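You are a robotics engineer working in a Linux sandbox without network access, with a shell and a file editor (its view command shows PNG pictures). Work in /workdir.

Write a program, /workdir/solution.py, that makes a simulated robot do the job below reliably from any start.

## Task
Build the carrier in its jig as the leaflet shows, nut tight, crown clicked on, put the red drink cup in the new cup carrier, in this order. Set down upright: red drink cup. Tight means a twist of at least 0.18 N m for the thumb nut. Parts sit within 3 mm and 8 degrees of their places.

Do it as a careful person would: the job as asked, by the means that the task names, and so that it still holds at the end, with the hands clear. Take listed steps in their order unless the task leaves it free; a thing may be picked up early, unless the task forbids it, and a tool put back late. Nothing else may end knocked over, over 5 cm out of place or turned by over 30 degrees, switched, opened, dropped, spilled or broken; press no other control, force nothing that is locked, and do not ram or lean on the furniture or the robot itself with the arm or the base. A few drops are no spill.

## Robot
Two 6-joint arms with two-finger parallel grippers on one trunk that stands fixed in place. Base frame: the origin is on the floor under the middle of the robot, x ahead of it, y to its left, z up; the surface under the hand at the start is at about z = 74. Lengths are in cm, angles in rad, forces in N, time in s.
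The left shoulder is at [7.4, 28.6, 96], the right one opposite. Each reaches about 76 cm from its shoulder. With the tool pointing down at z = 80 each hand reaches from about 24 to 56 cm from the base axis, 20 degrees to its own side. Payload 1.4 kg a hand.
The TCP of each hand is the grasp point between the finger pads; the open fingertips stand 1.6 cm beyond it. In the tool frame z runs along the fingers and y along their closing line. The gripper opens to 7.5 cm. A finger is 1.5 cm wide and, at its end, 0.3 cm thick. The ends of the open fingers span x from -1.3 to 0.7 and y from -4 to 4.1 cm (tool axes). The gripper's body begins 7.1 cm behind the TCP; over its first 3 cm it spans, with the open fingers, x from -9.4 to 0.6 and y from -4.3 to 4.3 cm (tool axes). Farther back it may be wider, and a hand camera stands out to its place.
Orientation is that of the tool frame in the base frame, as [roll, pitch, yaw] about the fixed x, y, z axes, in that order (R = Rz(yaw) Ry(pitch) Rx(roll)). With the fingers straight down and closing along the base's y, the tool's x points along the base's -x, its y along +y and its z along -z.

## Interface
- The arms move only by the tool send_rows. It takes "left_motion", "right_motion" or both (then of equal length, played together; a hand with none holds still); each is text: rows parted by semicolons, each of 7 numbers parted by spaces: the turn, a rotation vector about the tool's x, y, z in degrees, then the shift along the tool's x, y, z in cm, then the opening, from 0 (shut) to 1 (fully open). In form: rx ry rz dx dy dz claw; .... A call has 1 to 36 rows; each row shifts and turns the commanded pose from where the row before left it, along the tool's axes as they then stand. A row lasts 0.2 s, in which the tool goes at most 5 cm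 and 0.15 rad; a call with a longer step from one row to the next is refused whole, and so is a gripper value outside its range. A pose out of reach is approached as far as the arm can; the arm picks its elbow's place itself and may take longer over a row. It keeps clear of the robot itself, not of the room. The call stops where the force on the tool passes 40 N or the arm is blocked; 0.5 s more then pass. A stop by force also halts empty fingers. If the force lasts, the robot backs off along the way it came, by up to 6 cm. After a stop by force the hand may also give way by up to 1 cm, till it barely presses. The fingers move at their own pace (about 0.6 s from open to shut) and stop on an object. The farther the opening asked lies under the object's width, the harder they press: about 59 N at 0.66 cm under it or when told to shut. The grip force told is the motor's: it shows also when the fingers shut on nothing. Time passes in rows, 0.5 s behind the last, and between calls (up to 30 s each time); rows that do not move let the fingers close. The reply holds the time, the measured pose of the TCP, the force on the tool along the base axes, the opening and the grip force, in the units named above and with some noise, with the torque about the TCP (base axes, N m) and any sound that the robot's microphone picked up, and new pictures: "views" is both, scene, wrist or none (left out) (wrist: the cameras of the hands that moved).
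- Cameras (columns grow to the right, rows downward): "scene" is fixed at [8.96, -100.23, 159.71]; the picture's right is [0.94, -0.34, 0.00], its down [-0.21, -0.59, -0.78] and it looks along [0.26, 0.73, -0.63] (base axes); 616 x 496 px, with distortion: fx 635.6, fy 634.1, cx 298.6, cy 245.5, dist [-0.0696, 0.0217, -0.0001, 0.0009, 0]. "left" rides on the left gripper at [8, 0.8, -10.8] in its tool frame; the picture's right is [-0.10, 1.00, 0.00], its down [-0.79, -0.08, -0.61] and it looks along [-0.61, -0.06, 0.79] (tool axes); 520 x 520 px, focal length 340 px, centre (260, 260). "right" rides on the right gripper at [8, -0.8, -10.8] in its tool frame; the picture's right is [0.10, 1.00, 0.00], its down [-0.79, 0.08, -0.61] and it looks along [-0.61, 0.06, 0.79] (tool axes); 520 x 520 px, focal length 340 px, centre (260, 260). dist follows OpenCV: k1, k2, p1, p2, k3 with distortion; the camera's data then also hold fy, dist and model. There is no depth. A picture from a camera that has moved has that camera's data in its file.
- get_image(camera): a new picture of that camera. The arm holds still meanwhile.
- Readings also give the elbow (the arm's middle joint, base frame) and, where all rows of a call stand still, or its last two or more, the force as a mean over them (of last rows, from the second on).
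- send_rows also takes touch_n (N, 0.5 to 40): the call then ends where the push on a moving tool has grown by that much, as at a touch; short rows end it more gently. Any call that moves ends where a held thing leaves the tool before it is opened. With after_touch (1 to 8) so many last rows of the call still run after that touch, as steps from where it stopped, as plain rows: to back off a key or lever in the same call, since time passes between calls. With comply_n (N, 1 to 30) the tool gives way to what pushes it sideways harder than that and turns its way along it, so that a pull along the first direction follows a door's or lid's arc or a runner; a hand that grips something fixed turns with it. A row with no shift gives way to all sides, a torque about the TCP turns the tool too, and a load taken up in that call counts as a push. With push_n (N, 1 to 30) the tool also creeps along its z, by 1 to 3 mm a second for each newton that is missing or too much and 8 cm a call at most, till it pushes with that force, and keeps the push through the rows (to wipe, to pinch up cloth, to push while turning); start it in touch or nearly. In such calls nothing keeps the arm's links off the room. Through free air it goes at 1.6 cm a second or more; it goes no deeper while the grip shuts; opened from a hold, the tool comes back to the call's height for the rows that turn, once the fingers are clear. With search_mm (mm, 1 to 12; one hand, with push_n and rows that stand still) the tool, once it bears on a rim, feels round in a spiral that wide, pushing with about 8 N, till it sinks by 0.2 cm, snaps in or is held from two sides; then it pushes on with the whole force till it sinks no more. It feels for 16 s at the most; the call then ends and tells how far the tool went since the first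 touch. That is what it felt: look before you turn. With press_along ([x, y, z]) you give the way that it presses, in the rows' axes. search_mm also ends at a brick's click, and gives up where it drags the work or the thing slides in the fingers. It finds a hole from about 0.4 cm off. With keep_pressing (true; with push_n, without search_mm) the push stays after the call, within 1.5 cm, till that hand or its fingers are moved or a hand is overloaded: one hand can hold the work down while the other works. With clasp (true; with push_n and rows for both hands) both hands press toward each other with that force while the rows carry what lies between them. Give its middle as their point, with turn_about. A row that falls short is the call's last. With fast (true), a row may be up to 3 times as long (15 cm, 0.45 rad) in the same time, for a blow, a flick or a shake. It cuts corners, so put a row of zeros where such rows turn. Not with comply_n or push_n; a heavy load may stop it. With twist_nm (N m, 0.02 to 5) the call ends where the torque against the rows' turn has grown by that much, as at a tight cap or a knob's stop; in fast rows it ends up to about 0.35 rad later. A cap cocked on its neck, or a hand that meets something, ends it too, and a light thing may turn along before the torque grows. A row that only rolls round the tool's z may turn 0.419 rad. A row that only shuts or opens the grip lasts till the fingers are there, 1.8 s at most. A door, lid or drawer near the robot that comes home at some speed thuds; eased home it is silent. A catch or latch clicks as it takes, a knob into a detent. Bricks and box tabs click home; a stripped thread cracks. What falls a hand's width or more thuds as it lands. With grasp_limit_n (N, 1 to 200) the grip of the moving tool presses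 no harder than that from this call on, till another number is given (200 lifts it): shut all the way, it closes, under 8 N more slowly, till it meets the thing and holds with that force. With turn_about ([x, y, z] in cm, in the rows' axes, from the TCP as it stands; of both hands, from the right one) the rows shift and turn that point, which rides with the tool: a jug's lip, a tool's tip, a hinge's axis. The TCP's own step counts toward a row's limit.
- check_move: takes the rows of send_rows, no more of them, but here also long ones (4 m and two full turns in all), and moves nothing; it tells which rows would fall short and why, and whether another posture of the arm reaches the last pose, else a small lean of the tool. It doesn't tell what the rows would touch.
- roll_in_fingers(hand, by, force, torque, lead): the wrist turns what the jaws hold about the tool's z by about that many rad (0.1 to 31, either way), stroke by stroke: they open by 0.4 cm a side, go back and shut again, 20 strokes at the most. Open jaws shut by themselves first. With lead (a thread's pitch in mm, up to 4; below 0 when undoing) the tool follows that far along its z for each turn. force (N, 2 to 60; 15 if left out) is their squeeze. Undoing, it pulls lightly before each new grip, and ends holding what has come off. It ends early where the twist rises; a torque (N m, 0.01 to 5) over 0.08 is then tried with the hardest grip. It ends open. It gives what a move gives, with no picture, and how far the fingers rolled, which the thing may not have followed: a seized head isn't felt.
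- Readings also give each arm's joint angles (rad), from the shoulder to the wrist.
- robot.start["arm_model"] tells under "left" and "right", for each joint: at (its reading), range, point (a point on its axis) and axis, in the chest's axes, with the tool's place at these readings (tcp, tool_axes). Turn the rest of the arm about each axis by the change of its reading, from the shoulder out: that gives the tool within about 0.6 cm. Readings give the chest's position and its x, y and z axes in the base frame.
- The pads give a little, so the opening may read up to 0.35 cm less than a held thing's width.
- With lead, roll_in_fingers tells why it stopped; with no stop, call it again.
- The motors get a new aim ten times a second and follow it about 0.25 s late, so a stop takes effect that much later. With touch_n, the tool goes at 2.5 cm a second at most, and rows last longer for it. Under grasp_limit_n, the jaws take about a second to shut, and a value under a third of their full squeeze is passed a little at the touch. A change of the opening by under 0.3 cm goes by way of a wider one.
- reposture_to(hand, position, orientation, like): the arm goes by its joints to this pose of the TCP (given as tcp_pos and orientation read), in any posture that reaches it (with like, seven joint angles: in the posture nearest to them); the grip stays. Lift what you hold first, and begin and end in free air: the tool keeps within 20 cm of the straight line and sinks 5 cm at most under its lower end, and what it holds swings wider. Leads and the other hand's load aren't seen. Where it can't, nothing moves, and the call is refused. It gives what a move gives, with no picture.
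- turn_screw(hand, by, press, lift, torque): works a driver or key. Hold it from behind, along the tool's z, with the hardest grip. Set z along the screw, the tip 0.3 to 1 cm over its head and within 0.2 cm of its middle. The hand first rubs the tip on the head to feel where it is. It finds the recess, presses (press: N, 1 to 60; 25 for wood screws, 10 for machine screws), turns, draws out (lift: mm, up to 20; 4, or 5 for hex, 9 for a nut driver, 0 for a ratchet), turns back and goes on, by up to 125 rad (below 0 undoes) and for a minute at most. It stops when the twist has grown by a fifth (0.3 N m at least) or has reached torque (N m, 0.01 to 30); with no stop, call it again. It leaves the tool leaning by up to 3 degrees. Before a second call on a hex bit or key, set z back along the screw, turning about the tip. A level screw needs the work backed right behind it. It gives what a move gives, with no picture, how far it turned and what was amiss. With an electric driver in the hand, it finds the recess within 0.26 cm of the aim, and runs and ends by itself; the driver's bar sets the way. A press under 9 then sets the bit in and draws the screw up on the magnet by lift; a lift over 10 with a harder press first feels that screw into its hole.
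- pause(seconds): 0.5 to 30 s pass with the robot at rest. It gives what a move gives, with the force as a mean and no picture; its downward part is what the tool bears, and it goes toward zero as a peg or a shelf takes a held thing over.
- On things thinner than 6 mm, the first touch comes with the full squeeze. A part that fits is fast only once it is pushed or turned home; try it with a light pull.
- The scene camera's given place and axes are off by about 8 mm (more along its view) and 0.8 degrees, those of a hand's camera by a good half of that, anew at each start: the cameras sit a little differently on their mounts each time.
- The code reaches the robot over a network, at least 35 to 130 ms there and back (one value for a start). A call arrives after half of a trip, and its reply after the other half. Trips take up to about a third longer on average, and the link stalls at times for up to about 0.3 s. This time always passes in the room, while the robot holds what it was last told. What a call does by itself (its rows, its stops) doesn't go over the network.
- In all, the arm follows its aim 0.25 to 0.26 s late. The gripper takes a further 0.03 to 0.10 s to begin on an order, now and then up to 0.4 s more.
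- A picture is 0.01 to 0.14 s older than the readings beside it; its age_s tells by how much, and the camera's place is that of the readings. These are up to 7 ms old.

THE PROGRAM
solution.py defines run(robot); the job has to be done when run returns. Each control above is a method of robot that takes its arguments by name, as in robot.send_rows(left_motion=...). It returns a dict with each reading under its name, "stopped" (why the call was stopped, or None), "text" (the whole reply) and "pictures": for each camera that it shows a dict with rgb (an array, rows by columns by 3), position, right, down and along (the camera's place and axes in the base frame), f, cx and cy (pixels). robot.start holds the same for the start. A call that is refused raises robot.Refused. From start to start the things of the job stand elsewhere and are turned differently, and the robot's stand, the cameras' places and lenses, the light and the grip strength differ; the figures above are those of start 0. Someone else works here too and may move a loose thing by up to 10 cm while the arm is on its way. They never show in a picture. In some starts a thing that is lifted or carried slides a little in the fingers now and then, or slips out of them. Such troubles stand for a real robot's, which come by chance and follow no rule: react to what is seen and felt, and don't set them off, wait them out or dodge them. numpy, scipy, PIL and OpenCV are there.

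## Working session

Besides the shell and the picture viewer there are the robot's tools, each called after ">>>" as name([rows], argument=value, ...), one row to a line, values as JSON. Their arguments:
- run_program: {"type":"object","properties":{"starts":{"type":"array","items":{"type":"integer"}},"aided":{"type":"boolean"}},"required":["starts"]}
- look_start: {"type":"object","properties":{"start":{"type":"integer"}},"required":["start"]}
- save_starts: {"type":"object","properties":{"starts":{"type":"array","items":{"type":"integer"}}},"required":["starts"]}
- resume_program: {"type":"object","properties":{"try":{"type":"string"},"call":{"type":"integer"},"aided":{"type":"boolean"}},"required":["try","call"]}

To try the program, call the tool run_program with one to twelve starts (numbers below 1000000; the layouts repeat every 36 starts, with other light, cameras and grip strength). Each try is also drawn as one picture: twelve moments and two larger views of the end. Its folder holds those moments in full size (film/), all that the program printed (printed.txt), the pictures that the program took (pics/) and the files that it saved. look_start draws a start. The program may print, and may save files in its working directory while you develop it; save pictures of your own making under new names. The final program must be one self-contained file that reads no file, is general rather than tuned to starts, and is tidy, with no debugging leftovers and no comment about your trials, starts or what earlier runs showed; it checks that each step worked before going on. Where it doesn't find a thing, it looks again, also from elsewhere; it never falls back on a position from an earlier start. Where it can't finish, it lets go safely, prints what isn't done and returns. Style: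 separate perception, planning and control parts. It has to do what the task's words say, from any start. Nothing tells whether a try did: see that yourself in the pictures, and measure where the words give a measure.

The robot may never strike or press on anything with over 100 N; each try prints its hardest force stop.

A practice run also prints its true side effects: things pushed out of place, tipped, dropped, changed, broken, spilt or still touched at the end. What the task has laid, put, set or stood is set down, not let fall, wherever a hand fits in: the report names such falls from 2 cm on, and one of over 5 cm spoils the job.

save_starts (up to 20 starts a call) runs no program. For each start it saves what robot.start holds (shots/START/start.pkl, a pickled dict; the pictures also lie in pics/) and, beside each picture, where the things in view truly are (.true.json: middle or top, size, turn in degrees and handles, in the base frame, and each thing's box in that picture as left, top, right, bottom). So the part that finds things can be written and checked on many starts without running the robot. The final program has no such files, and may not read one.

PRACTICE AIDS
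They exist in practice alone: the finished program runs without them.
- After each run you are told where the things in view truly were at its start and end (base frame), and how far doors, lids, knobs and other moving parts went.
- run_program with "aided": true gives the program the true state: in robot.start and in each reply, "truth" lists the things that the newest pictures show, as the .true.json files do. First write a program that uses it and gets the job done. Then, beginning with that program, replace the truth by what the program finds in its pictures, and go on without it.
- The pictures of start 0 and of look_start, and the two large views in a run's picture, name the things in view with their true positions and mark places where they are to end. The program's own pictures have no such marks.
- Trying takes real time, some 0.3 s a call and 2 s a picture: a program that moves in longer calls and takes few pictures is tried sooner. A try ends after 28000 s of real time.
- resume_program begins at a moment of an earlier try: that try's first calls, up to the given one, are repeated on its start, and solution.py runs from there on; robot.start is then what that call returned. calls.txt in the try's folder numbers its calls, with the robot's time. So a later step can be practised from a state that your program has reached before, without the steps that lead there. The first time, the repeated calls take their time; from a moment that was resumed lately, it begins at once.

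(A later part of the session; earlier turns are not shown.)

```bash
cd /workdir && cat src/70_job.py
```

```text
# ======================================================================================
# The job
# ======================================================================================

# The twist (N m) by which the nut is made tight, over what its free run takes.
TWIST = 0.35

# Points of the table to look at, for the left arm: x, y, the tool's heading and pitch, and the opening.
SURVEY = ((44, 8, -20, 14, 7.5), (28, 6, -25, 4, 4.5), (27, 32, 0, 4, 7.5), (44, 33, 5, 14, 6.0),
          (60, 36, 8, 25, 7.5), (59, 12, -15, 25, 7.5), (36, 44, 20, 8, 7.5), (53, 46, 20, 22, 7.5))


class Job:
    def __init__(self, robot):
        self.estimate = Estimate(robot.start)
        self.sight, self.planner = Sight(self.estimate), Planner(self.estimate)
        self.arms = {hand: Arm(robot, self.estimate, self.planner, hand) for hand in HANDS}
        self.parked = {hand: False for hand in HANDS}
        self.done, self.mishaps, self.upsets, self.surveys = [], 0, 0, 0

    # ---- looking

    def use(self, hand):
        """The arm, with any other one out of its way."""
        for other, side in zip(HANDS, (1, -1)):
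            if other != hand and not self.parked[other]:
                self.arms[other].travel(pose((24, 44 * side, 100), pointing(0.6 * side, 0.1)), speed=4.0)
                self.parked[other] = True
        if hand:
            self.parked[hand] = False
            return self.arms[hand]

    def loose(self, thing):
        """Whether a thing lies about, so that it may be moved unseen."""
        fixed = thing.built or thing.holder or (thing.name == "jig" and self.estimate["sole"].built)
        return thing.pose is not None and not fixed

    def look(self, arm, empty=False, review=None):
        """Take a picture, follow what is known and look for the rest. Tells which things were at their places."""
        picture = arm.picture()
        seen = self.sight.read(picture, empty)
        if review and review.shape.waist:
            self.sight.review(picture, review)
        for thing, there in seen.items():
            if there is False and self.loose(thing) and thing.misses >= thing.sightings:
                log("lost", thing.name)  #D
                self.estimate.forget(thing)
        for thing in self.estimate.things.values():
            if thing.pose is None or (self.loose(thing) and thing.misses > 1):
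                seen[thing] = self.sight.find(picture, thing) or seen.get(thing, False)
        debug_look(self, picture, seen)  #D
        return seen

    def survey(self, things):
        """Look over the table until these things are known, each time from a little elsewhere."""
        for hand, side in zip(HANDS, (1, -1)):
            for count, (x, y, yaw, pitch, opening) in enumerate(SURVEY):
                missing = [thing for thing in things if thing.pose is None]
                mine = [thing for thing in missing if len(things) == 1 or
                        (thing.name in ("cup", "crown", "nut", "washer", "crown board")) == (hand == "right")]
                if not mine and (count >= 4 or len(things) == 1):
                    break
                turn, distance = (0, 18, -18)[self.surveys % 3], (39, 31)[self.surveys % 2]
                arm, axes = self.use(hand), pointing((side * yaw + turn) * DEG, pitch * DEG)
                eye = np.array([x, side * y, TABLE + 1]) - distance * axes @ [-np.sin(13 * DEG), 0, np.cos(13 * DEG)]
                arm.opening = opening
                with contextlib.suppress(Trouble):
                    arm.travel(pose(eye - axes @ camera_mount(hand)[:3, 3], axes), speed=4.0)
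                self.look(arm, empty=True)
        self.surveys += 1

    def inspect(self, point, distance, headings=(0, -20, 20, -45, 45)):
        """Look at a point with the hand on its side, or else the other."""
        hands = sorted(HANDS, key=lambda hand: np.linalg.norm(point - self.arms[hand].kinematics.base) + 8 * self.parked[hand])
        for hand in hands:
            view = self.planner.view(hand, point, distance, headings=headings)
            if view is not None:
                arm = self.use(hand)
                arm.opening = FULL_OPENING
                arm.travel(view, speed=4.0)
                return self.look(arm, empty=True)
        return {}

    def locate(self, thing):
        """Make sure that a thing is known: look around where it was, then all over the table."""
        if self.loose(thing) and thing.misses > 1:
            self.estimate.forget(thing)
        if thing.last is not None:
            for distance, shift, headings in ((30, (0, 0), (0, -20, 20)), (28, (-9, 0), (0, -20, 20)),
                                              (28, (2, 8), (-45, -20)), (28, (2, -8), (45, 20)),
                                              (28, (8, 0), (0, -20, 20)), (23, (0, 0), (-45, 45))):
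                if thing.pose is None:
                    self.inspect(np.r_[thing.last[:2, 3] + shift, TABLE + 2], distance, headings)
        if thing.pose is None:
            self.survey([thing])
        if thing.pose is None:
            raise Trouble(f"the {thing.name} is nowhere to be seen")

    def verify(self, thing):
        """Have a close look at a thing, from other sides too if need be; forget it if it does not show."""
        for headings in ((0, -20, 20), (-45, -20), (45, 20)):
            if thing.pose is None or self.inspect(thing.pose[:3, 3], 21 + thing.shape.height, headings).get(thing):
                return
        if thing.pose is not None:
            self.estimate.forget(thing)

    def watch(self, arm, thing):
        """Look at a held thing, which may have slid in the fingers."""
        for slack in (0.1, 1.0, 2.5, 5.0):
            if arm.width < 0.2:
                break
            self.estimate.loosen(thing, slack * np.array([3 * DEG, 4 * DEG, 3 * DEG, 0.15, 0.04, 0.25]))
            if self.look(arm).get(thing) is not False:
                return
        raise Trouble(f"the {thing.name} has slipped")

    # ---- where parts belong

    def seat(self, thing):
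        seat = SEATS[thing.name]
        if self.estimate[seat.base].pose is None:
            raise Trouble(f"the {seat.base} is not where it was")
        return self.estimate[seat.base].pose @ pose(seat.offset)

    def offset(self, thing):
        """From the thing's seat to the thing."""
        return self.estimate.place(thing)[:3, 3] - self.seat(thing)[:3, 3]

    def seated(self, thing):
        if thing.pose is None:
            return False
        seat, shape, miss = SEATS[thing.name], thing.shape, inverse(self.seat(thing)) @ thing.pose
        turn = abs(wrap(heading(miss), shape.period)) if shape.period else 0
        log("  seated?", thing.name, miss[:3, 3] * 10, lean(miss) / DEG, turn / DEG)  #D
        return (np.hypot(*miss[:2, 3]) < seat.play + 0.2 and turn < 7 * DEG and lean(miss) < 12 * DEG
                and -0.5 < miss[2, 3] + shape.radius * lean(miss) < seat.home)

    def tie(self, thing):
        """Take in that a thing sits on its seat."""
        seat, parts = SEATS[thing.name], [0, 1, 3, 4, 5]
        spread = np.array([0.3 * DEG, 0.3 * DEG, 0, 0.6 * seat.play, 0.6 * seat.play, 0.02])
        change = np.r_[np.cross(thing.pose[:3, 2], self.seat(thing)[:3, 2]), -self.offset(thing)]
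        self.estimate.impose(self.estimate.relative_rows(thing, self.estimate[seat.base])[parts], change[parts], spread[parts])

    # ---- picking up and setting down

    def pick(self, thing, move):
        arm, grip, estimate = self.use(move.hand), move.grip, self.estimate
        planned = thing.pose

        def goal(rise):
            tool = spun(thing.pose, move.lift_spin) @ grip.tool
            return shifted(tool, rise * Z + min(rise, over) * slant(tool))

        def confirm(empty=False, review=None):
            there = self.look(arm, empty, review).get(thing)
            if there is False and thing.pose is not None:
                there = self.look(arm).get(thing)
            if there is False and thing.pose is not None:
                estimate.forget(thing)
            if thing.pose is None or gap(thing.pose, planned) > 1.5 or thing.pose[:3, 2] @ planned[:3, 2] < 0.95 or \
                    abs(thing.pose[2, 3] - planned[2, 3]) > 1.0 or thing.sightings < 2:
                raise Trouble(f"the {thing.name} is not as it was")
            return there

        over = apply(thing.pose, thing.shape.points)[:, 2].max() - apply(spun(thing.pose, move.lift_spin) @ grip.tool, TIP)[2]
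        arm.opening = max(grip.approach, 4.5)
        arm.travel(self.planner.raised(arm.hand, goal(over), 6))
        confirm(empty=True, review=thing)
        arm.opening = grip.approach
        arm.slide(goal(over + 3), speed=1.5)
        shown = confirm(review=thing)
        arm.slide(goal(over + 1.1))
        if not (confirm() or shown):
            estimate.forget(thing)
            raise Trouble(f"the {thing.name} does not show under the hand")
        arm.creep(goal(over + 0.2), TIP, 0.2)
        arm.slide(goal(-0.1), speed=0.5, learn=False)
        if arm.miss(goal(0), TIP)[2] > 1.2:
            estimate.forget(thing)
            raise Trouble(f"the fingers do not get down to the {thing.name}")
        for _ in range(2):
            if arm.miss(goal(0), TIP)[2] > 0.12:
                arm.push(-2 * Z)
        confirm()
        log("before grip", arm.miss(goal(0), TIP) * 10, arm.force)  #D
        estimate.hand_over(thing, arm.hand)
        arm.grasp(thing)
        for each in self.arms.values():
            each.snaps = 0
        log("gripped", arm.width, arm.force)  #D
        if abs(arm.width - grip.width) > min(0.4, 0.55 * grip.width):
            estimate.forget(thing)
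            raise Trouble(f"the fingers missed the {thing.name}")
        estimate.loosen(thing, [2 * DEG, 1 * DEG, 2 * DEG, 0.06, 0.25, 0.04])
        touch = apply(spun(np.eye(4), move.lift_spin) @ grip.tool, TIP)
        rows = np.zeros((1, len(estimate.covariance)))
        rows[0, thing.slots] = np.r_[np.cross(thing.pose[:3, :3] @ touch, Y), Y]
        estimate.impose(rows, -apply(thing.pose, touch)[1:2], [0.04 if grip.width > 1 else 0.1], wary=False)
        self.look(arm)
        arm.slide(shifted(arm.tool, 2.5 * Z), speed=0.8)
        self.watch(arm, thing)

    def holding(self, thing, move, place, rise):
        """The tool's pose at which the held thing is level and by rise over a place."""
        turn = heading(spun(place, move.set_spin) @ move.grip.tool @ thing.pose)
        if thing.shape.period:
            turn -= wrap(turn - heading(place), thing.shape.period)
        return pose(place[:3, 3] + rise * Z, rot(turn * Z)) @ inverse(thing.pose)

    def insert(self, thing, move):
        """Bring a held part over its seat, lower it until it goes in, and let go."""
        arm, seat, estimate = self.arms[move.hand], SEATS[thing.name], self.estimate

        def goal(rise, aside=0.0):
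            return shifted(self.holding(thing, move, self.seat(thing), rise), aside)

        def press(rise, aside=0.0):
            arm.slide(goal(rise, aside), speed=0.4, learn=False)
            estimate.jostle(0.08, 0.4 * DEG)
            self.watch(arm, thing)
            log("pressed", self.offset(thing) * 10, arm.force)  #D
            return self.offset(thing)[2]

        arm.travel(self.planner.raised(arm.hand, goal(seat.clear + 1.0), 2.5), speed=1.5 if thing.name == "cup" else 2.5)
        self.watch(arm, thing)
        arm.slide(goal(seat.clear + 1.0))
        self.watch(arm, thing)
        debug_mark(self, "over " + thing.name, move)  #D
        for attempt in range(14):
            inward = unit((arm.kinematics.base - self.seat(thing)[:3, 3]) * [1, 1, 0])
            aside = (0.3 * seat.play + 0.04) * np.sqrt(attempt % 7) * rot(2.4 * (attempt - 1) * Z) @ inward
            if attempt or seat.clear > seat.entry:
                arm.slide(goal(seat.entry + 1.1, aside), speed=0.7)
                self.watch(arm, thing)
            fingers = apply(goal(max(seat.rest, 0) + 0.4), gripper_points(arm.hand, arm.width))
            if self.planner.clearance(fingers) < -0.3:
                raise Trouble(f"the {thing.name} sits badly in the fingers")
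            arm.creep(goal(seat.entry + 0.25, aside), thing.pose[:3, 3], 0.5 * seat.play + 0.06)
            log("hover", self.offset(thing) * 10, arm.force)  #D
            if press(max(seat.entry - 0.9, seat.rest), aside) < seat.caught:
                break
        else:
            raise Trouble(f"the {thing.name} does not go in")
        if seat.entry - 0.9 > seat.rest:
            press(seat.rest)
        thing.built = True
        estimate.jostle(0.06, 0.3 * DEG)
        if not self.release(arm, thing, move.grip.release):
            self.verify(thing)

    def release(self, arm, thing, opening, falls=False):
        """Let go and rise over the thing. True if it is then seen at its place."""
        self.estimate.hand_over(thing, None)
        self.estimate.loosen(thing, [1.5 * DEG] * 3 + [0.08, 0.08, 0.4])
        arm.grip(opening)
        over = apply(thing.pose, thing.shape.points)[:, 2].max() - apply(arm.tool, TIP)[2]
        arm.slide(shifted(arm.tool, (over + 1.5) * Z + over * slant(arm.tool)), speed=0.8)
        arm.opening = FULL_OPENING
        arm.slide(self.planner.raised(arm.hand, arm.tool, 6 if falls else 2), speed=0.8)
        if falls:
            self.estimate.forget(thing)
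        return self.look(arm).get(thing)

    def set_down(self, thing, tool, falls=False):
        """Put a held thing on the table, with the tool at this pose. falls: it will settle otherwise than it is held."""
        arm = self.arms[thing.holder]
        arm.travel(shifted(tool, 2.0 * Z), speed=1.5 if thing.name == "cup" else 2.5)
        self.look(arm)
        if not arm.touch_down(shifted(tool, (TABLE - apply(tool @ thing.pose, thing.shape.points)[:, 2].min()) * Z)):
            raise Trouble(f"nothing bears the {thing.name}")
        self.release(arm, thing, arm.width + 1.4, falls)

    def recover(self):
        """After a mishap: set down what a hand still holds, and lift the hands clear."""
        self.upsets += 1
        for arm in self.arms.values():
            thing = self.estimate.load(arm.hand)
            if thing:
                arm.grasp(thing)
            if thing and arm.width > 0.2:
                arm.slide(self.planner.raised(arm.hand, arm.tool, 3), speed=0.8)
                tool = self.planner.aside(thing)
                if tool is not None and self.upsets < 4:
                    self.set_down(thing, tool, falls=True)
                    continue
                arm.touch_down(arm.tool, beyond=arm.tool[2, 3] - TABLE)
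            if thing:
                self.estimate.forget(thing)
            if not self.parked[arm.hand]:
                arm.grip(min(arm.width + 1.2, FULL_OPENING))
                arm.slide(self.planner.raised(arm.hand, shifted(arm.tool, 5 * slant(arm.tool)), 6))
        self.upsets = 0

    # ---- the steps

    def mount(self, thing):
        """One go at bringing a part to its seat or nearer to that. True once it is seen to sit there."""
        self.locate(self.estimate["jig"])
        self.locate(thing)
        if not thing.built and self.seated(thing):
            self.verify(thing)
        if thing.pose is not None and not self.seated(thing):
            thing.built = False
            self.carry(thing)
        thing.built = self.seated(thing)
        if thing.built and thing.name not in ("nut", "crown"):
            self.tie(thing)
        return thing.built

    def carry(self, thing):
        """Take a part to its seat; one that has toppled or is badly placed for that, first to another place on the table."""
        if thing.shape.waist and lean(thing.pose) > 25 * DEG:
            move, tool = self.planner.tumble(thing)
            if move is None:
                self.estimate.forget(thing)
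                raise Trouble(f"no grip stands the {thing.name} up")
            log("flip", move.hand, lean(thing.pose) / DEG, lean(tool @ inverse(move.grip.tool)) / DEG, tool[:3, 3])  #D
            self.pick(thing, move)
            return self.set_down(thing, tool, falls=True)
        goal = shifted(self.seat(thing), max(SEATS[thing.name].rest, 0) * Z)
        moves = self.planner.moves(thing, thing.pose, goal)
        direct = moves[min(self.mishaps // 2, len(moves) - 1)] if moves else None
        if direct is None or direct.cost > 6:
            cost, move, place = self.planner.relay(thing, goal)
            if move and (direct is None or cost < direct.cost):
                log("relay", move.hand, place[:3, 3], cost, direct and direct.cost)  #D
                self.pick(thing, move)
                return self.set_down(thing, self.holding(thing, move, place, 0))
        if direct is None:
            self.estimate.forget(thing)
            raise Trouble(f"no grip brings the {thing.name} to its place")
        log("move", thing.name, direct.hand, direct.cost, np.arccos(-direct.grip.tool[2, 2]) / DEG)  #D
        self.pick(thing, direct)
        self.insert(thing, direct)

    def busy(self):
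        return next((hand for hand in HANDS if not self.parked[hand]), None)

    def tighten(self, nut):
        """Run the nut down stroke by stroke; turn slowly near its seat, until the twist has grown by TWIST."""
        debug_mark(self, "tighten")  #D
        move = self.planner.stroke(self.seat(nut), 0.4, self.busy())
        arm, estimate, idle, heights = self.use(move.hand), self.estimate, [], []
        log("stroke", move.hand, move.cost, np.arccos(-move.grip.tool[2, 2]) / DEG, (move.lift_spin - move.set_spin) / DEG)  #D

        def goal(spin, rise=0.0):
            return pose(nut.pose[:3, 3] + rise * Z, rot(spin * Z)) @ move.grip.tool

        def turn(first, last):
            stalled = len(heights) > 4 and heights[-5] - heights[-1] < 0.05 and heights[-1] > 0.3
            spins = np.linspace(first, last, int(abs(first - last) / (7 * DEG)) + 2)[1:]
            tools = np.array([goal(spin, -0.5 if stalled else -0.1) for spin in spins])
            arm.follow(estimate.readings(arm.hand, tools), hold=1, learn=False)
            return arm.torque[2] - (np.median(idle) if len(idle) > 2 else 0.08)

        arm.opening = move.grip.approach
        arm.travel(goal(move.lift_spin, 2.5))
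        self.look(arm)
        twist = 0.0
        while twist < TWIST:
            if len(heights) > 60:
                raise Trouble("the nut does not get tight")
            arm.slide(goal(move.lift_spin), speed=3.5)
            estimate.loosen(nut, [0.3 * DEG] * 3 + [0.03, 0.03, 0.05])
            estimate.jostle(0.1, 0.3 * DEG)
            self.look(arm)
            if nut.misses > 3:
                estimate.forget(nut)
                raise Trouble("the nut is not on the stud")
            for _ in range(2):
                if np.linalg.norm(arm.miss(goal(move.lift_spin), TIP)) > 0.18:
                    arm.step(goal(move.lift_spin))
            heights.append(self.offset(nut)[2])
            near = heights[-1] < 0.2 or (heights[-1] < 0.35 and twist > 0.12)
            arm.grip(0, 200 if near else 20)
            log("stroke", self.offset(nut) * 10, arm.width, arm.force)  #D
            if abs(arm.width - move.grip.width) > 0.5:
                raise Trouble("the fingers missed the nut")
            if near:
                spin, twist, loaded = move.lift_spin, 0.0, 0.0
                while spin > move.set_spin and loaded < 20 * DEG and twist < TWIST:
                    step = 8 * DEG if twist < 0.07 else max((TWIST - twist) / 8, 1.5 * DEG)
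                    twist, spin, loaded = turn(spin, spin - step), spin - step, loaded + step * (twist >= 0.07)
                    log("  twist", spin / DEG, twist, (arm.aim - arm.joints)[5] / DEG, arm.width)  #D
            else:
                twist = min(turn(move.lift_spin, move.set_spin), 0.9 * TWIST)
                idle.append(arm.torque[2])
                log("  twist", twist)  #D
                if twist > 0.15 and heights[-1] > 0.35:
                    turn(move.set_spin, move.lift_spin)
            arm.grip(move.grip.release)
        arm.slide(shifted(arm.tool, 3.5 * Z))
        there = self.look(arm).get(nut)
        log("tight", self.offset(nut) * 10)  #D
        return there is not False and self.offset(nut)[2] < 0.3

    def click(self, crown):
        """Press the crown home with the shut fingertips on the floor of its pocket. True if it has snapped in."""
        debug_mark(self, "click")  #D
        move = self.planner.stroke(self.seat(crown), 2.6, self.busy())
        arm, spin = self.use(move.hand), (move.lift_spin + move.set_spin) / 2

        def goal(rise):
            return pose(crown.pose[:3, 3] + rise * Z, rot(spin * Z)) @ move.grip.tool

        def snapped():
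            return any(each.snaps for each in self.arms.values())

        arm.opening = 0
        arm.travel(goal(2.5))
        self.look(arm)
        arm.slide(goal(-0.3), speed=0.6, learn=False)
        aim = arm.aim
        for count in range(6):
            arm.push(-5 * Z)
            log("push", arm.force, (arm.tool - goal(0))[:3, 3] * 10)  #D
            if count and snapped():
                break
        arm.send([arm.aim + share * (aim - arm.aim) for share in (0.25, 0.5, 0.75, 1)])
        arm.slide(goal(2.5))
        arm.opening = FULL_OPENING
        self.estimate.loosen(crown, [2 * DEG, 2 * DEG, 0, 0.1, 0.1, 0.3])
        self.estimate.jostle(0.08, 0.4 * DEG)
        self.look(arm)
        log("clicked", self.offset(crown) * 10, lean(crown.pose) / DEG)  #D
        home = self.seated(crown) and (snapped() or self.offset(crown)[2] < 0.08)
        if home:
            self.tie(crown)
        return home

    def stand_back(self, cup):
        """Draw the hands away. True if the cup is still seen in the carrier."""
        if not self.inspect(apply(cup.pose, 4 * Z), 34).get(cup):
            self.verify(cup)
        return self.seated(cup)

    def fit(self, thing):
        """Mount a part and make it fast, with fresh tries after mishaps."""
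        finish = {"nut": self.tighten, "crown": self.click, "cup": self.stand_back}.get(thing.name)
        why, upset, self.mishaps = f"the {thing.name} does not stay in its place", False, 0
        for _ in range(16):
            try:
                if upset:
                    self.recover()
                upset = False
                if self.mount(thing) and (finish is None or finish(thing)):
                    return
            except (Trouble, np.linalg.LinAlgError) as trouble:
                log("TROUBLE", trouble)  #D
                why, upset, self.mishaps = str(trouble), True, self.mishaps + 1
        raise Trouble(why)

    def build(self):
        for name in list(SEATS)[len(self.done):]:
            debug_mark(self, name)  #D
            self.fit(self.estimate[name])
            self.done.append(name)

    def withdraw(self):
        """Give up: leave the hands empty and clear of the work."""
        for _ in range(6):
            with contextlib.suppress(Trouble):
                self.recover()
                return self.use(None)


def run(robot):
    job = Job(robot)
    try:
        job.survey(list(job.estimate.things.values()))
        job.build()
    except Trouble as trouble:
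        job.withdraw()
        print(f"Not done: {', '.join(name for name in SEATS if name not in job.done)} ({trouble}).")
```

```bash
cd /workdir && cat src/30_vision.py src/40_estimate.py
```

```text
# ======================================================================================
# Perception: pictures, and fitting a shape's edges to them
# ======================================================================================

def sample(image, at):
    at = at.astype(np.float32)
    return cv2.remap(image, at[..., 0], at[..., 1], cv2.INTER_LINEAR, borderMode=cv2.BORDER_REPLICATE)


def ramp(value, low, high):
    return np.clip((value - low) / (high - low), 0, 1)


class Picture:
    """A hand camera's picture, white-balanced on the grey gripper that it always shows."""

    def __init__(self, data, hand, width):
        self.hand, self.width, self.rgb = hand, width, data["rgb"]
        self.focal, self.centre = data["f"], np.array([data["cx"], data["cy"]]) - 0.5
        rgb = self.rgb.astype(np.float32)
        self.colours = cv2.GaussianBlur(rgb, (0, 0), 0.7)
        grey = np.median(cv2.blur(rgb[-80:-10, 130:-130], (7, 7)).reshape(-1, 3), 0) + 1
        balanced = cv2.GaussianBlur(rgb, (0, 0), 1.0) * (grey[1] / grey)
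        logs = np.log(balanced + 8)
        self.red, self.blue = logs[..., 0] - logs[..., 1], logs[..., 2] - logs[..., 1]
        self.light = np.log(self.colours.mean(2) + 15)
        self.grain = np.percentile(np.linalg.norm(np.diff(cv2.blur(self.colours, (1, 3)), axis=1), axis=2), 40)
        self.tones, self.fields = {}, {}
        self.free = np.ones(rgb.shape[:2], np.uint8)

    def project(self, camera, points):
        local = (points - camera[:3, 3]) @ camera[:3, :3]
        return local[..., :2] / np.maximum(local[..., 2:], 0.5) * self.focal + self.centre

    def on_level(self, camera, pixel, z):
        """The point at height z that shows at a pixel; None above the horizon."""
        ray = camera[:3, :3] @ np.r_[(pixel - self.centre) / self.focal, 1]
        return camera[:3, 3] + ray * (z - camera[2, 3]) / ray[2] if ray[2] < -0.2 else None

    def mask_gripper(self, mount):
        hidden = np.zeros_like(self.free)
        for finger in finger_contours(self.hand, self.width):
            pad = finger[3, 1]
            root = [(0.55, pad, -1.0), (0.6, pad, -7.0), (-6.0, pad, -5.0), finger[0] * [1, 1.12, 1.3]]
            for points in (np.vstack([finger[1:6], root[:1]]), np.vstack([finger[[0, 1, 5, 6]], root])):
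                cv2.fillConvexPoly(hidden, cv2.convexHull(self.project(mount, points).astype(np.int32)), 1)
        hidden[int(self.project(mount, np.array([-4.4, 0, -2.9]))[1]):] = 1
        self.free = 1 - cv2.dilate(hidden, np.ones((7, 7), np.uint8))
        self.free[:4] = self.free[:, :4] = self.free[:, -4:] = 0

    def mask_deck(self, camera):
        pixels = np.indices(self.free.shape)[::-1].transpose(1, 2, 0)
        rays = np.dstack([(pixels - self.centre) / self.focal, np.ones(self.free.shape)]) @ camera[:3, :3].T
        self.free[behind_deck(camera[:3, 3], rays, 0.35)] = 0

    def shows(self, pixels):
        index = np.clip(np.round(pixels), 0, len(self.free) - 1).astype(int)
        return self.free[index[..., 1], index[..., 0]] > 0

    def tone(self, name):
        """A map that is high inside a thing of that tone; a step of one is a clear edge."""
        if name not in self.tones:
            red, blue = self.red, self.blue
            self.tones[name] = {
                "blue": lambda: ramp(blue - red, 0.25, 0.6),
                "green": lambda: ramp(np.minimum(-red, -blue), 0.15, 0.5),
                "red": lambda: ramp(red + np.minimum(blue + 0.3, 0), 0.3, 0.8),
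                "drink": lambda: ramp(red + np.minimum(blue + 0.25, 0), 0.12, 0.42),
                "brown": lambda: ramp(np.minimum(2 * red, -blue), 0.08, 0.27) * ramp(red - blue, 1.0, 0.8),
                "gold": lambda: ramp(-blue, 0.3, 0.75) * ramp(red, -0.15, 0.0) * ramp(red + blue, -0.1, -0.4),
                "dark": lambda: -5 * self.light,
                "light": lambda: 7 * self.light,
                "any": lambda: 7 * self.light,
            }[name]().astype(np.float32)
        return self.tones[name]

    def field(self, name):
        """The direction in which a tone falls, near clear edges, spread over a few pixels."""
        if name not in self.fields:
            smooth = cv2.GaussianBlur(self.tone(name), (0, 0), 1.5)
            slope = np.dstack([cv2.Sobel(smooth, cv2.CV_32F, *order) for order in ((1, 0), (0, 1))]) / -8
            self.fields[name] = slope / np.sqrt((slope ** 2).sum(2, keepdims=True) + 0.06 ** 2) * self.free[..., None]
        return self.fields[name]

    def blobs(self, name):
        """Middle and area of each patch of a colour."""
        mask = ((self.tone(name) > 0.6) & (self.free > 0)).astype(np.uint8)
        count, _, stats, middles = cv2.connectedComponentsWithStats(mask)
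        return [(middles[i], stats[i, cv2.CC_STAT_AREA]) for i in range(1, count)]


class Edges:
    """Points on the edges that a camera should see of something, and how they lie in its picture.

    A weight below zero marks the rim of a hole."""

    def __init__(self, picture, camera, contours, place, blockers=(), masked=True):
        contours = [c for c in contours if len(c[0]) and c[3] != "none"]
        points = apply(place, np.vstack([c[0] for c in contours]))
        tangents, outward = (np.vstack([c[i] for c in contours]) @ place[:3, :3].T for i in (1, 2))
        tones, weights = (np.concatenate([[c[i]] * len(c[0]) for c in contours]) for i in (3, 4))
        pixels = picture.project(camera, points)
        along = unit(picture.project(camera, points + 0.01 * tangents) - pixels)
        normals = np.c_[along[:, 1], -along[:, 0]]
        normals *= np.where(((picture.project(camera, points + 0.01 * outward) - pixels) * normals).sum(1) < 0, -1, 1)[:, None]
        keep = picture.shows(pixels) if masked else (abs(pixels - picture.centre) < picture.centre - 4).all(1)
        for shape, where in blockers:
            local = inverse(where)
            ahead, eye = apply(local, points), apply(local, camera[:3, 3])
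            for solid in shape.solids:
                keep &= solid.clear or ~solid.hides(ahead, eye)
        self.picture, self.camera, self.origin = picture, camera, place[:3, 3]
        self.share = abs(weights[keep]).sum() / abs(weights).sum()
        self.points, self.pixels, self.normals = points[keep], pixels[keep], normals[keep]
        self.tones, self.weights, self.outer = tones[keep], abs(weights[keep]), weights[keep] > 0.5

    def join(self, others, origin):
        for name in ("points", "pixels", "normals", "tones", "weights", "outer"):
            setattr(self, name, np.concatenate([getattr(edges, name) for edges in [self, *others]]))
        self.origin = origin
        return self

    def slopes(self):
        """Pixels along each normal per turn and shift of the thing, and per blur that swells it."""
        local = apply(inverse(self.camera), self.points)
        pull = np.c_[self.normals, -(self.normals * local[:, :2]).sum(1) / local[:, 2]] / local[:, 2:]
        pull = self.picture.focal * pull @ self.camera[:3, :3].T
        return np.c_[np.cross(self.points - self.origin, pull), pull, self.outer]

    def scan(self, shifts, limit=70):
        """How well the picture agrees with the edges, for each of many shifts in space."""
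        pick = np.unique(np.linspace(0, len(self.points) - 1, limit).astype(int))
        moved = (self.points[pick, None] + shifts).astype(np.float32)
        pixels, total = self.picture.project(self.camera.astype(np.float32), moved), 0
        for tone in set(self.tones[pick]):
            rows = self.tones[pick] == tone
            field = sample(self.picture.field(tone), pixels[rows])
            normals = self.normals[pick][rows].astype(np.float32)
            agree = field[..., 0] * normals[:, :1] + field[..., 1] * normals[:, 1:]
            agree = agree * agree * agree
            total = total + self.weights[pick][rows] @ (abs(agree) if tone == "any" else np.maximum(agree, -0.2))
        return total / self.weights[pick].sum()

    def measure(self, reach):
        """Distance along each normal to the likeliest edge in the picture, and how clear that is."""
        steps = np.arange(-np.ceil(reach) - 2.5, np.ceil(reach) + 2.6, 0.5)
        line = self.pixels[:, None] + steps[:, None] * self.normals[:, None]
        aside = np.c_[-self.normals[:, 1], self.normals[:, 0]][:, None]
        left, middle, right = (sample(self.picture.colours, line + k * aside) for k in (-1.2, 0, 1.2))
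        profile = (left + middle + right) / 3
        rise = np.linalg.norm(profile[:, 5:-3] - profile[:, 3:-5], axis=2)
        slant = np.linalg.norm(left - right, axis=2)[:, 4:-4] / 2.4
        clear = rise ** 2 / (rise ** 2 + (1.5 + 2.5 * self.picture.grain) ** 2 + 3 * slant ** 2)
        for tone in set(self.tones) - {"any"}:
            rows = self.tones == tone
            values = sample(self.picture.tone(tone), line[rows])
            clear[rows] *= ramp(values[:, :-8] - values[:, 8:], 0, 0.5)
        clear[:, 1:-1] *= (rise[:, 1:-1] >= rise[:, 2:]) & (rise[:, 1:-1] >= rise[:, :-2])
        clear[:, [0, -1]] = 0
        steps = steps[4:-4]
        best = np.clip((clear * (rise + 5) ** 0.4 * np.exp(-(steps / reach) ** 2)).argmax(1), 1, len(steps) - 2)
        rows = np.arange(len(best))
        before, peak, after = (rise[rows, best + k] for k in (-1, 0, 1))
        fine = np.clip(0.5 * (before - after) / np.minimum(before - 2 * peak + after, -1e-6), -1, 1)
        return steps[best] + 0.5 * fine, clear[rows, best]


@dataclass
class Fit:
    """A fitted twist, as a multiple of the prior's root, with what is left of the prior's spread."""
    steps: np.ndarray
    spread: np.ndarray
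    twist: np.ndarray
    support: float
    share: float

    @property
    def surprise(self):
        return self.steps @ self.steps

    @property
    def merit(self):
        return self.support + 0.2 * self.share - 0.005 * self.surprise


def fit_edges(edges_at, root):
    """Find the twist that lays edges_at(twist) on the picture; root is a root of its prior covariance."""
    edges = edges_at(np.zeros(6))
    if len(edges.points) < 8:
        return None
    sight = edges.points.mean(0) - edges.camera[:3, 3]
    across = np.linalg.svd(sight[None])[2][1:]
    pixel = np.linalg.norm(sight) / edges.picture.focal
    pull = across @ np.c_[-skew(edges.points.mean(0) - edges.origin), np.eye(3)] @ root
    spread = pull @ pull.T + (0.3 * pixel) ** 2 * np.eye(2)
    gain = pull.T @ np.linalg.inv(spread)
    slopes = edges.slopes()[:, :6] @ root
    reach = np.clip(2.5 + 2 * np.sqrt((slopes @ (np.eye(6) - gain @ pull) * slopes).sum(1).mean()), 3, 14)
    extent, starts = min(3.5 * np.sqrt(np.linalg.eigvalsh(spread)[-1]), 3.0), [np.zeros(2)]
    if extent > 3 * pixel:
        line = np.linspace(-extent, extent, min(int(extent / pixel) * 2 + 1, 41))
        grid = np.array(np.meshgrid(line, line)).reshape(2, -1).T
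        score, starts = edges.scan(grid @ across) - 0.008 * (grid @ np.linalg.inv(spread) * grid).sum(1), []
        floor = score.max() - 0.25
        while len(starts) < 3 and score.max() > floor:
            starts.append(grid[score.argmax()])
            score[np.linalg.norm(grid - starts[-1], axis=1) < 4.5 * pixel] = -9
    best = None
    for start in starts:
        fit = refine(edges_at, root, np.r_[gain @ start, 0], reach)
        if fit and (best is None or fit.merit > best.merit):
            best = fit
        if best and best.support > 0.88:
            break
    return best


def refine(edges_at, root, steps, reach):
    """Gauss-Newton with a narrowing search. The seventh step is how much blur swells the thing."""
    scale = np.block([[root, np.zeros((6, 1))], [np.zeros((1, 6)), 0.25]])
    while True:
        edges = edges_at(root @ steps[:6])
        if len(edges.points) < 8:
            return None
        offsets, clear = edges.measure(reach)
        slopes = edges.slopes() @ scale
        wanted = offsets + slopes[:, :6] @ steps[:6]
        trust = edges.weights * clear * min(1, 60 / len(offsets)) / max(0.4, reach / 8) ** 2
        for width in (reach, reach / 2, reach / 3):
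            weights = trust / (1 + ((wanted - slopes @ steps) / width) ** 2) ** 2
            information = np.eye(7) + slopes.T @ (slopes * weights[:, None])
            steps = np.linalg.solve(information, slopes.T @ (weights * wanted))
        if reach < 2.3:
            break
        reach = max(0.7 * reach, 2.0)
    fits = (abs(wanted - slopes @ steps) < 1.1) * ramp(clear, 0.1, 0.5)
    weights = edges.weights ** 2
    return Fit(steps[:6], np.linalg.inv(information)[:6, :6], root @ steps[:6],
               fits @ weights / weights.sum(), edges.share)


# ======================================================================================
# Perception: one Kalman filter for the arms' errors and the places of all things
# ======================================================================================

@dataclass(eq=False)
class Thing:
    """pose is in the base frame, or in the tool frame while a hand holds the thing."""
    name: str
    shape: Shape
    slots: slice
    pose: np.ndarray = None
    holder: str = None
    sightings: int = 0
    misses: int = 0
    built: bool = False
    last: np.ndarray = None

    @property
    def kind(self):
        return self.name.rstrip(" 12")


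class Estimate:
    """The joints read a little wrong: by an offset, by their play, and by an error that wanders."""

    OFFSET, PLAY, WANDER, BASE, MOUNT = slice(0, 6), slice(6, 12), slice(12, 18), slice(18, 21), slice(21, 27)
    WANDER_SIZE = 0.13 * DEG
    ARM_SPREAD = np.r_[np.array([1.2, 1.5, 2, 2.5, 2.5, 2.5]) * DEG, [0.08 * DEG] * 6, [WANDER_SIZE] * 6,
                       1.2, 1.2, 0.8, [0.4 * DEG] * 3, 0.4, 0.3, 0.5]
    NAMES = ("jig", "sole board", "crown board", "sole", "shell", "ballast", "crown", "cup",
             "magnet 1", "magnet 2", "washer", "nut")

    def __init__(self, start):
        size = len(self.ARM_SPREAD)
        self.kinematics = {hand: Kinematics(start, hand) for hand in HANDS}
        self.slots = {hand: np.arange(size) + i * size for i, hand in enumerate(HANDS)}
        self.errors = {hand: np.zeros(size) for hand in HANDS}
        self.joints = {hand: self.kinematics[hand].zero for hand in HANDS}
        self.side = {hand: np.zeros(6) for hand in HANDS}
        self.things = {}
        for i, name in enumerate(self.NAMES):
            first = 2 * size + 6 * i
            self.things[name] = Thing(name, SHAPES[name.rstrip(" 12")], slice(first, first + 6))
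        self.covariance = np.diag(np.r_[self.ARM_SPREAD, self.ARM_SPREAD, np.ones(6 * len(self.NAMES))] ** 2)
        for hand in HANDS:
            self.errors[hand][self.PLAY] = -np.array([0.1, 0.05, 0.05, 0.05, 0.1, 0.1]) * DEG

    def __getitem__(self, name):
        return self.things[name]

    def known(self):
        return [thing for thing in self.things.values() if thing.pose is not None]

    def load(self, hand):
        return next((thing for thing in self.known() if thing.holder == hand), None)

    # ---- the arms

    def moved(self, hand, joints):
        travel = joints - self.joints[hand]
        self.joints[hand] = joints
        self.side[hand] = np.clip(self.side[hand] + travel / (0.12 * DEG), -1, 1)
        kept = np.exp(-(abs(travel) + 0.3 * abs(travel).max()) / (8 * DEG) - 0.01)
        slots = self.slots[hand][self.WANDER]
        self.errors[hand][self.WANDER] *= kept
        self.covariance[slots] *= kept[:, None]
        self.covariance[:, slots] *= kept
        self.covariance[slots, slots] += (1 - kept ** 2) * self.WANDER_SIZE ** 2
        slots = self.slots[hand][self.OFFSET]
        self.covariance[slots, slots] += abs(travel).mean() * (0.1 * DEG) ** 2

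    def joint_error(self, hand):
        errors = self.errors[hand]
        return errors[self.OFFSET] + errors[self.PLAY] * self.side[hand] + errors[self.WANDER]

    def tool(self, hand, joints=None):
        """Where the tool truly is at these readings (left out: the newest)."""
        joints = self.joints[hand] if joints is None else joints
        return shifted(self.kinematics[hand].forward(joints + self.joint_error(hand)), self.errors[hand][self.BASE])

    def readings(self, hand, tools):
        """What the joints read when the tool truly has this pose (or these poses)."""
        return self.kinematics[hand].solve(shifted(tools, -self.errors[hand][self.BASE])) - self.joint_error(hand)

    def mount(self, hand):
        return nudged(camera_mount(hand), self.errors[hand][self.MOUNT])

    def camera(self, hand):
        return self.tool(hand) @ self.mount(hand)

    def place(self, thing):
        return self.tool(thing.holder) @ thing.pose if thing.holder else thing.pose

    # ---- how the filter's errors turn and shift a point

    def tool_rows(self, hand, point):
        rows, slots = np.zeros((6, len(self.covariance))), self.slots[hand]
        joints = self.kinematics[hand].jacobian(self.joints[hand] + self.joint_error(hand),
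                                                point - self.errors[hand][self.BASE])
        rows[:, slots[self.OFFSET]] = rows[:, slots[self.WANDER]] = joints
        rows[:, slots[self.PLAY]] = joints * self.side[hand]
        rows[3:, slots[self.BASE]] = np.eye(3)
        return rows

    def camera_rows(self, hand, point):
        rows, turn = self.tool_rows(hand, point), self.tool(hand)[:3, :3]
        lever = skew(point - self.camera(hand)[:3, 3])
        rows[:, self.slots[hand][self.MOUNT]] = np.block([[turn, np.zeros((3, 3))], [-lever @ turn, turn]])
        return rows

    def thing_rows(self, thing):
        if thing.holder:
            rows = self.tool_rows(thing.holder, self.place(thing)[:3, 3])
            rows[:, thing.slots] = np.kron(np.eye(2), self.tool(thing.holder)[:3, :3])
        else:
            rows = np.zeros((6, len(self.covariance)))
            rows[:, thing.slots] = np.eye(6)
        return rows

    def doubt(self, rows):
        return rows @ self.covariance @ rows.T

    # ---- updates

    def correct(self, change):
        self.covariance = (self.covariance + self.covariance.T) / 2
        for hand in HANDS:
            self.errors[hand] += change[self.slots[hand]]
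        for thing in self.known():
            thing.pose = nudged(thing.pose, change[thing.slots])

    def absorb(self, rows, root, fit):
        gain = np.linalg.solve(root, rows @ self.covariance).T
        self.covariance -= gain @ (np.eye(6) - fit.spread) @ gain.T
        self.correct(gain @ fit.steps)

    def impose(self, rows, change, spread, wary=True):
        """Take in that rows @ errors = change, give or take spread, unless that is far-fetched."""
        total = self.doubt(rows) + np.diag(np.square(spread))
        if wary and change @ np.linalg.solve(total, change) > 16 + 2 * len(change):
            return False
        gain = np.linalg.solve(total, rows @ self.covariance).T
        self.covariance -= gain @ total @ gain.T
        self.correct(gain @ change)
        return True

    def set(self, thing, place, spread):
        """Begin anew with a thing."""
        thing.pose, thing.holder, thing.sightings, thing.misses = place, None, 0, 0
        self.covariance[thing.slots] = self.covariance[:, thing.slots] = 0
        self.loosen(thing, spread)

    def forget(self, thing):
        thing.last, thing.pose, thing.holder, thing.built = self.place(thing), None, None, False

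    def loosen(self, thing, spread):
        self.covariance[thing.slots, thing.slots] += np.diag(np.square(spread))

    def jostle(self, sideways, turn):
        """What is built may have shifted and turned in the jig, all as one."""
        ways = np.zeros((len(self.covariance), 3))
        for thing in self.known():
            if thing.built:
                ways[thing.slots, 0] = turn * np.r_[Z, np.cross(Z, thing.pose[:3, 3] - self["sole"].pose[:3, 3])]
                ways[thing.slots][3:5, 1:] = sideways * np.eye(2)
        self.covariance += ways @ ways.T

    def relative_rows(self, thing, base):
        lever = np.eye(6)
        lever[3:, :3] = -skew(self.place(thing)[:3, 3] - base.pose[:3, 3])
        return self.thing_rows(thing) - lever @ self.thing_rows(base)

    def hand_over(self, thing, holder):
        """From now on the thing rides with that hand, or with None stays where it is."""
        place, rows = self.place(thing), self.thing_rows(thing)
        if holder:
            tool = self.tool(holder)
            rows = np.kron(np.eye(2), tool[:3, :3].T) @ (rows - self.tool_rows(holder, place[:3, 3]))
            place = inverse(tool) @ place
        change = np.eye(len(self.covariance))
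        change[thing.slots] = rows
        self.covariance = change @ self.covariance @ change.T
        thing.pose, thing.holder = place, holder
```

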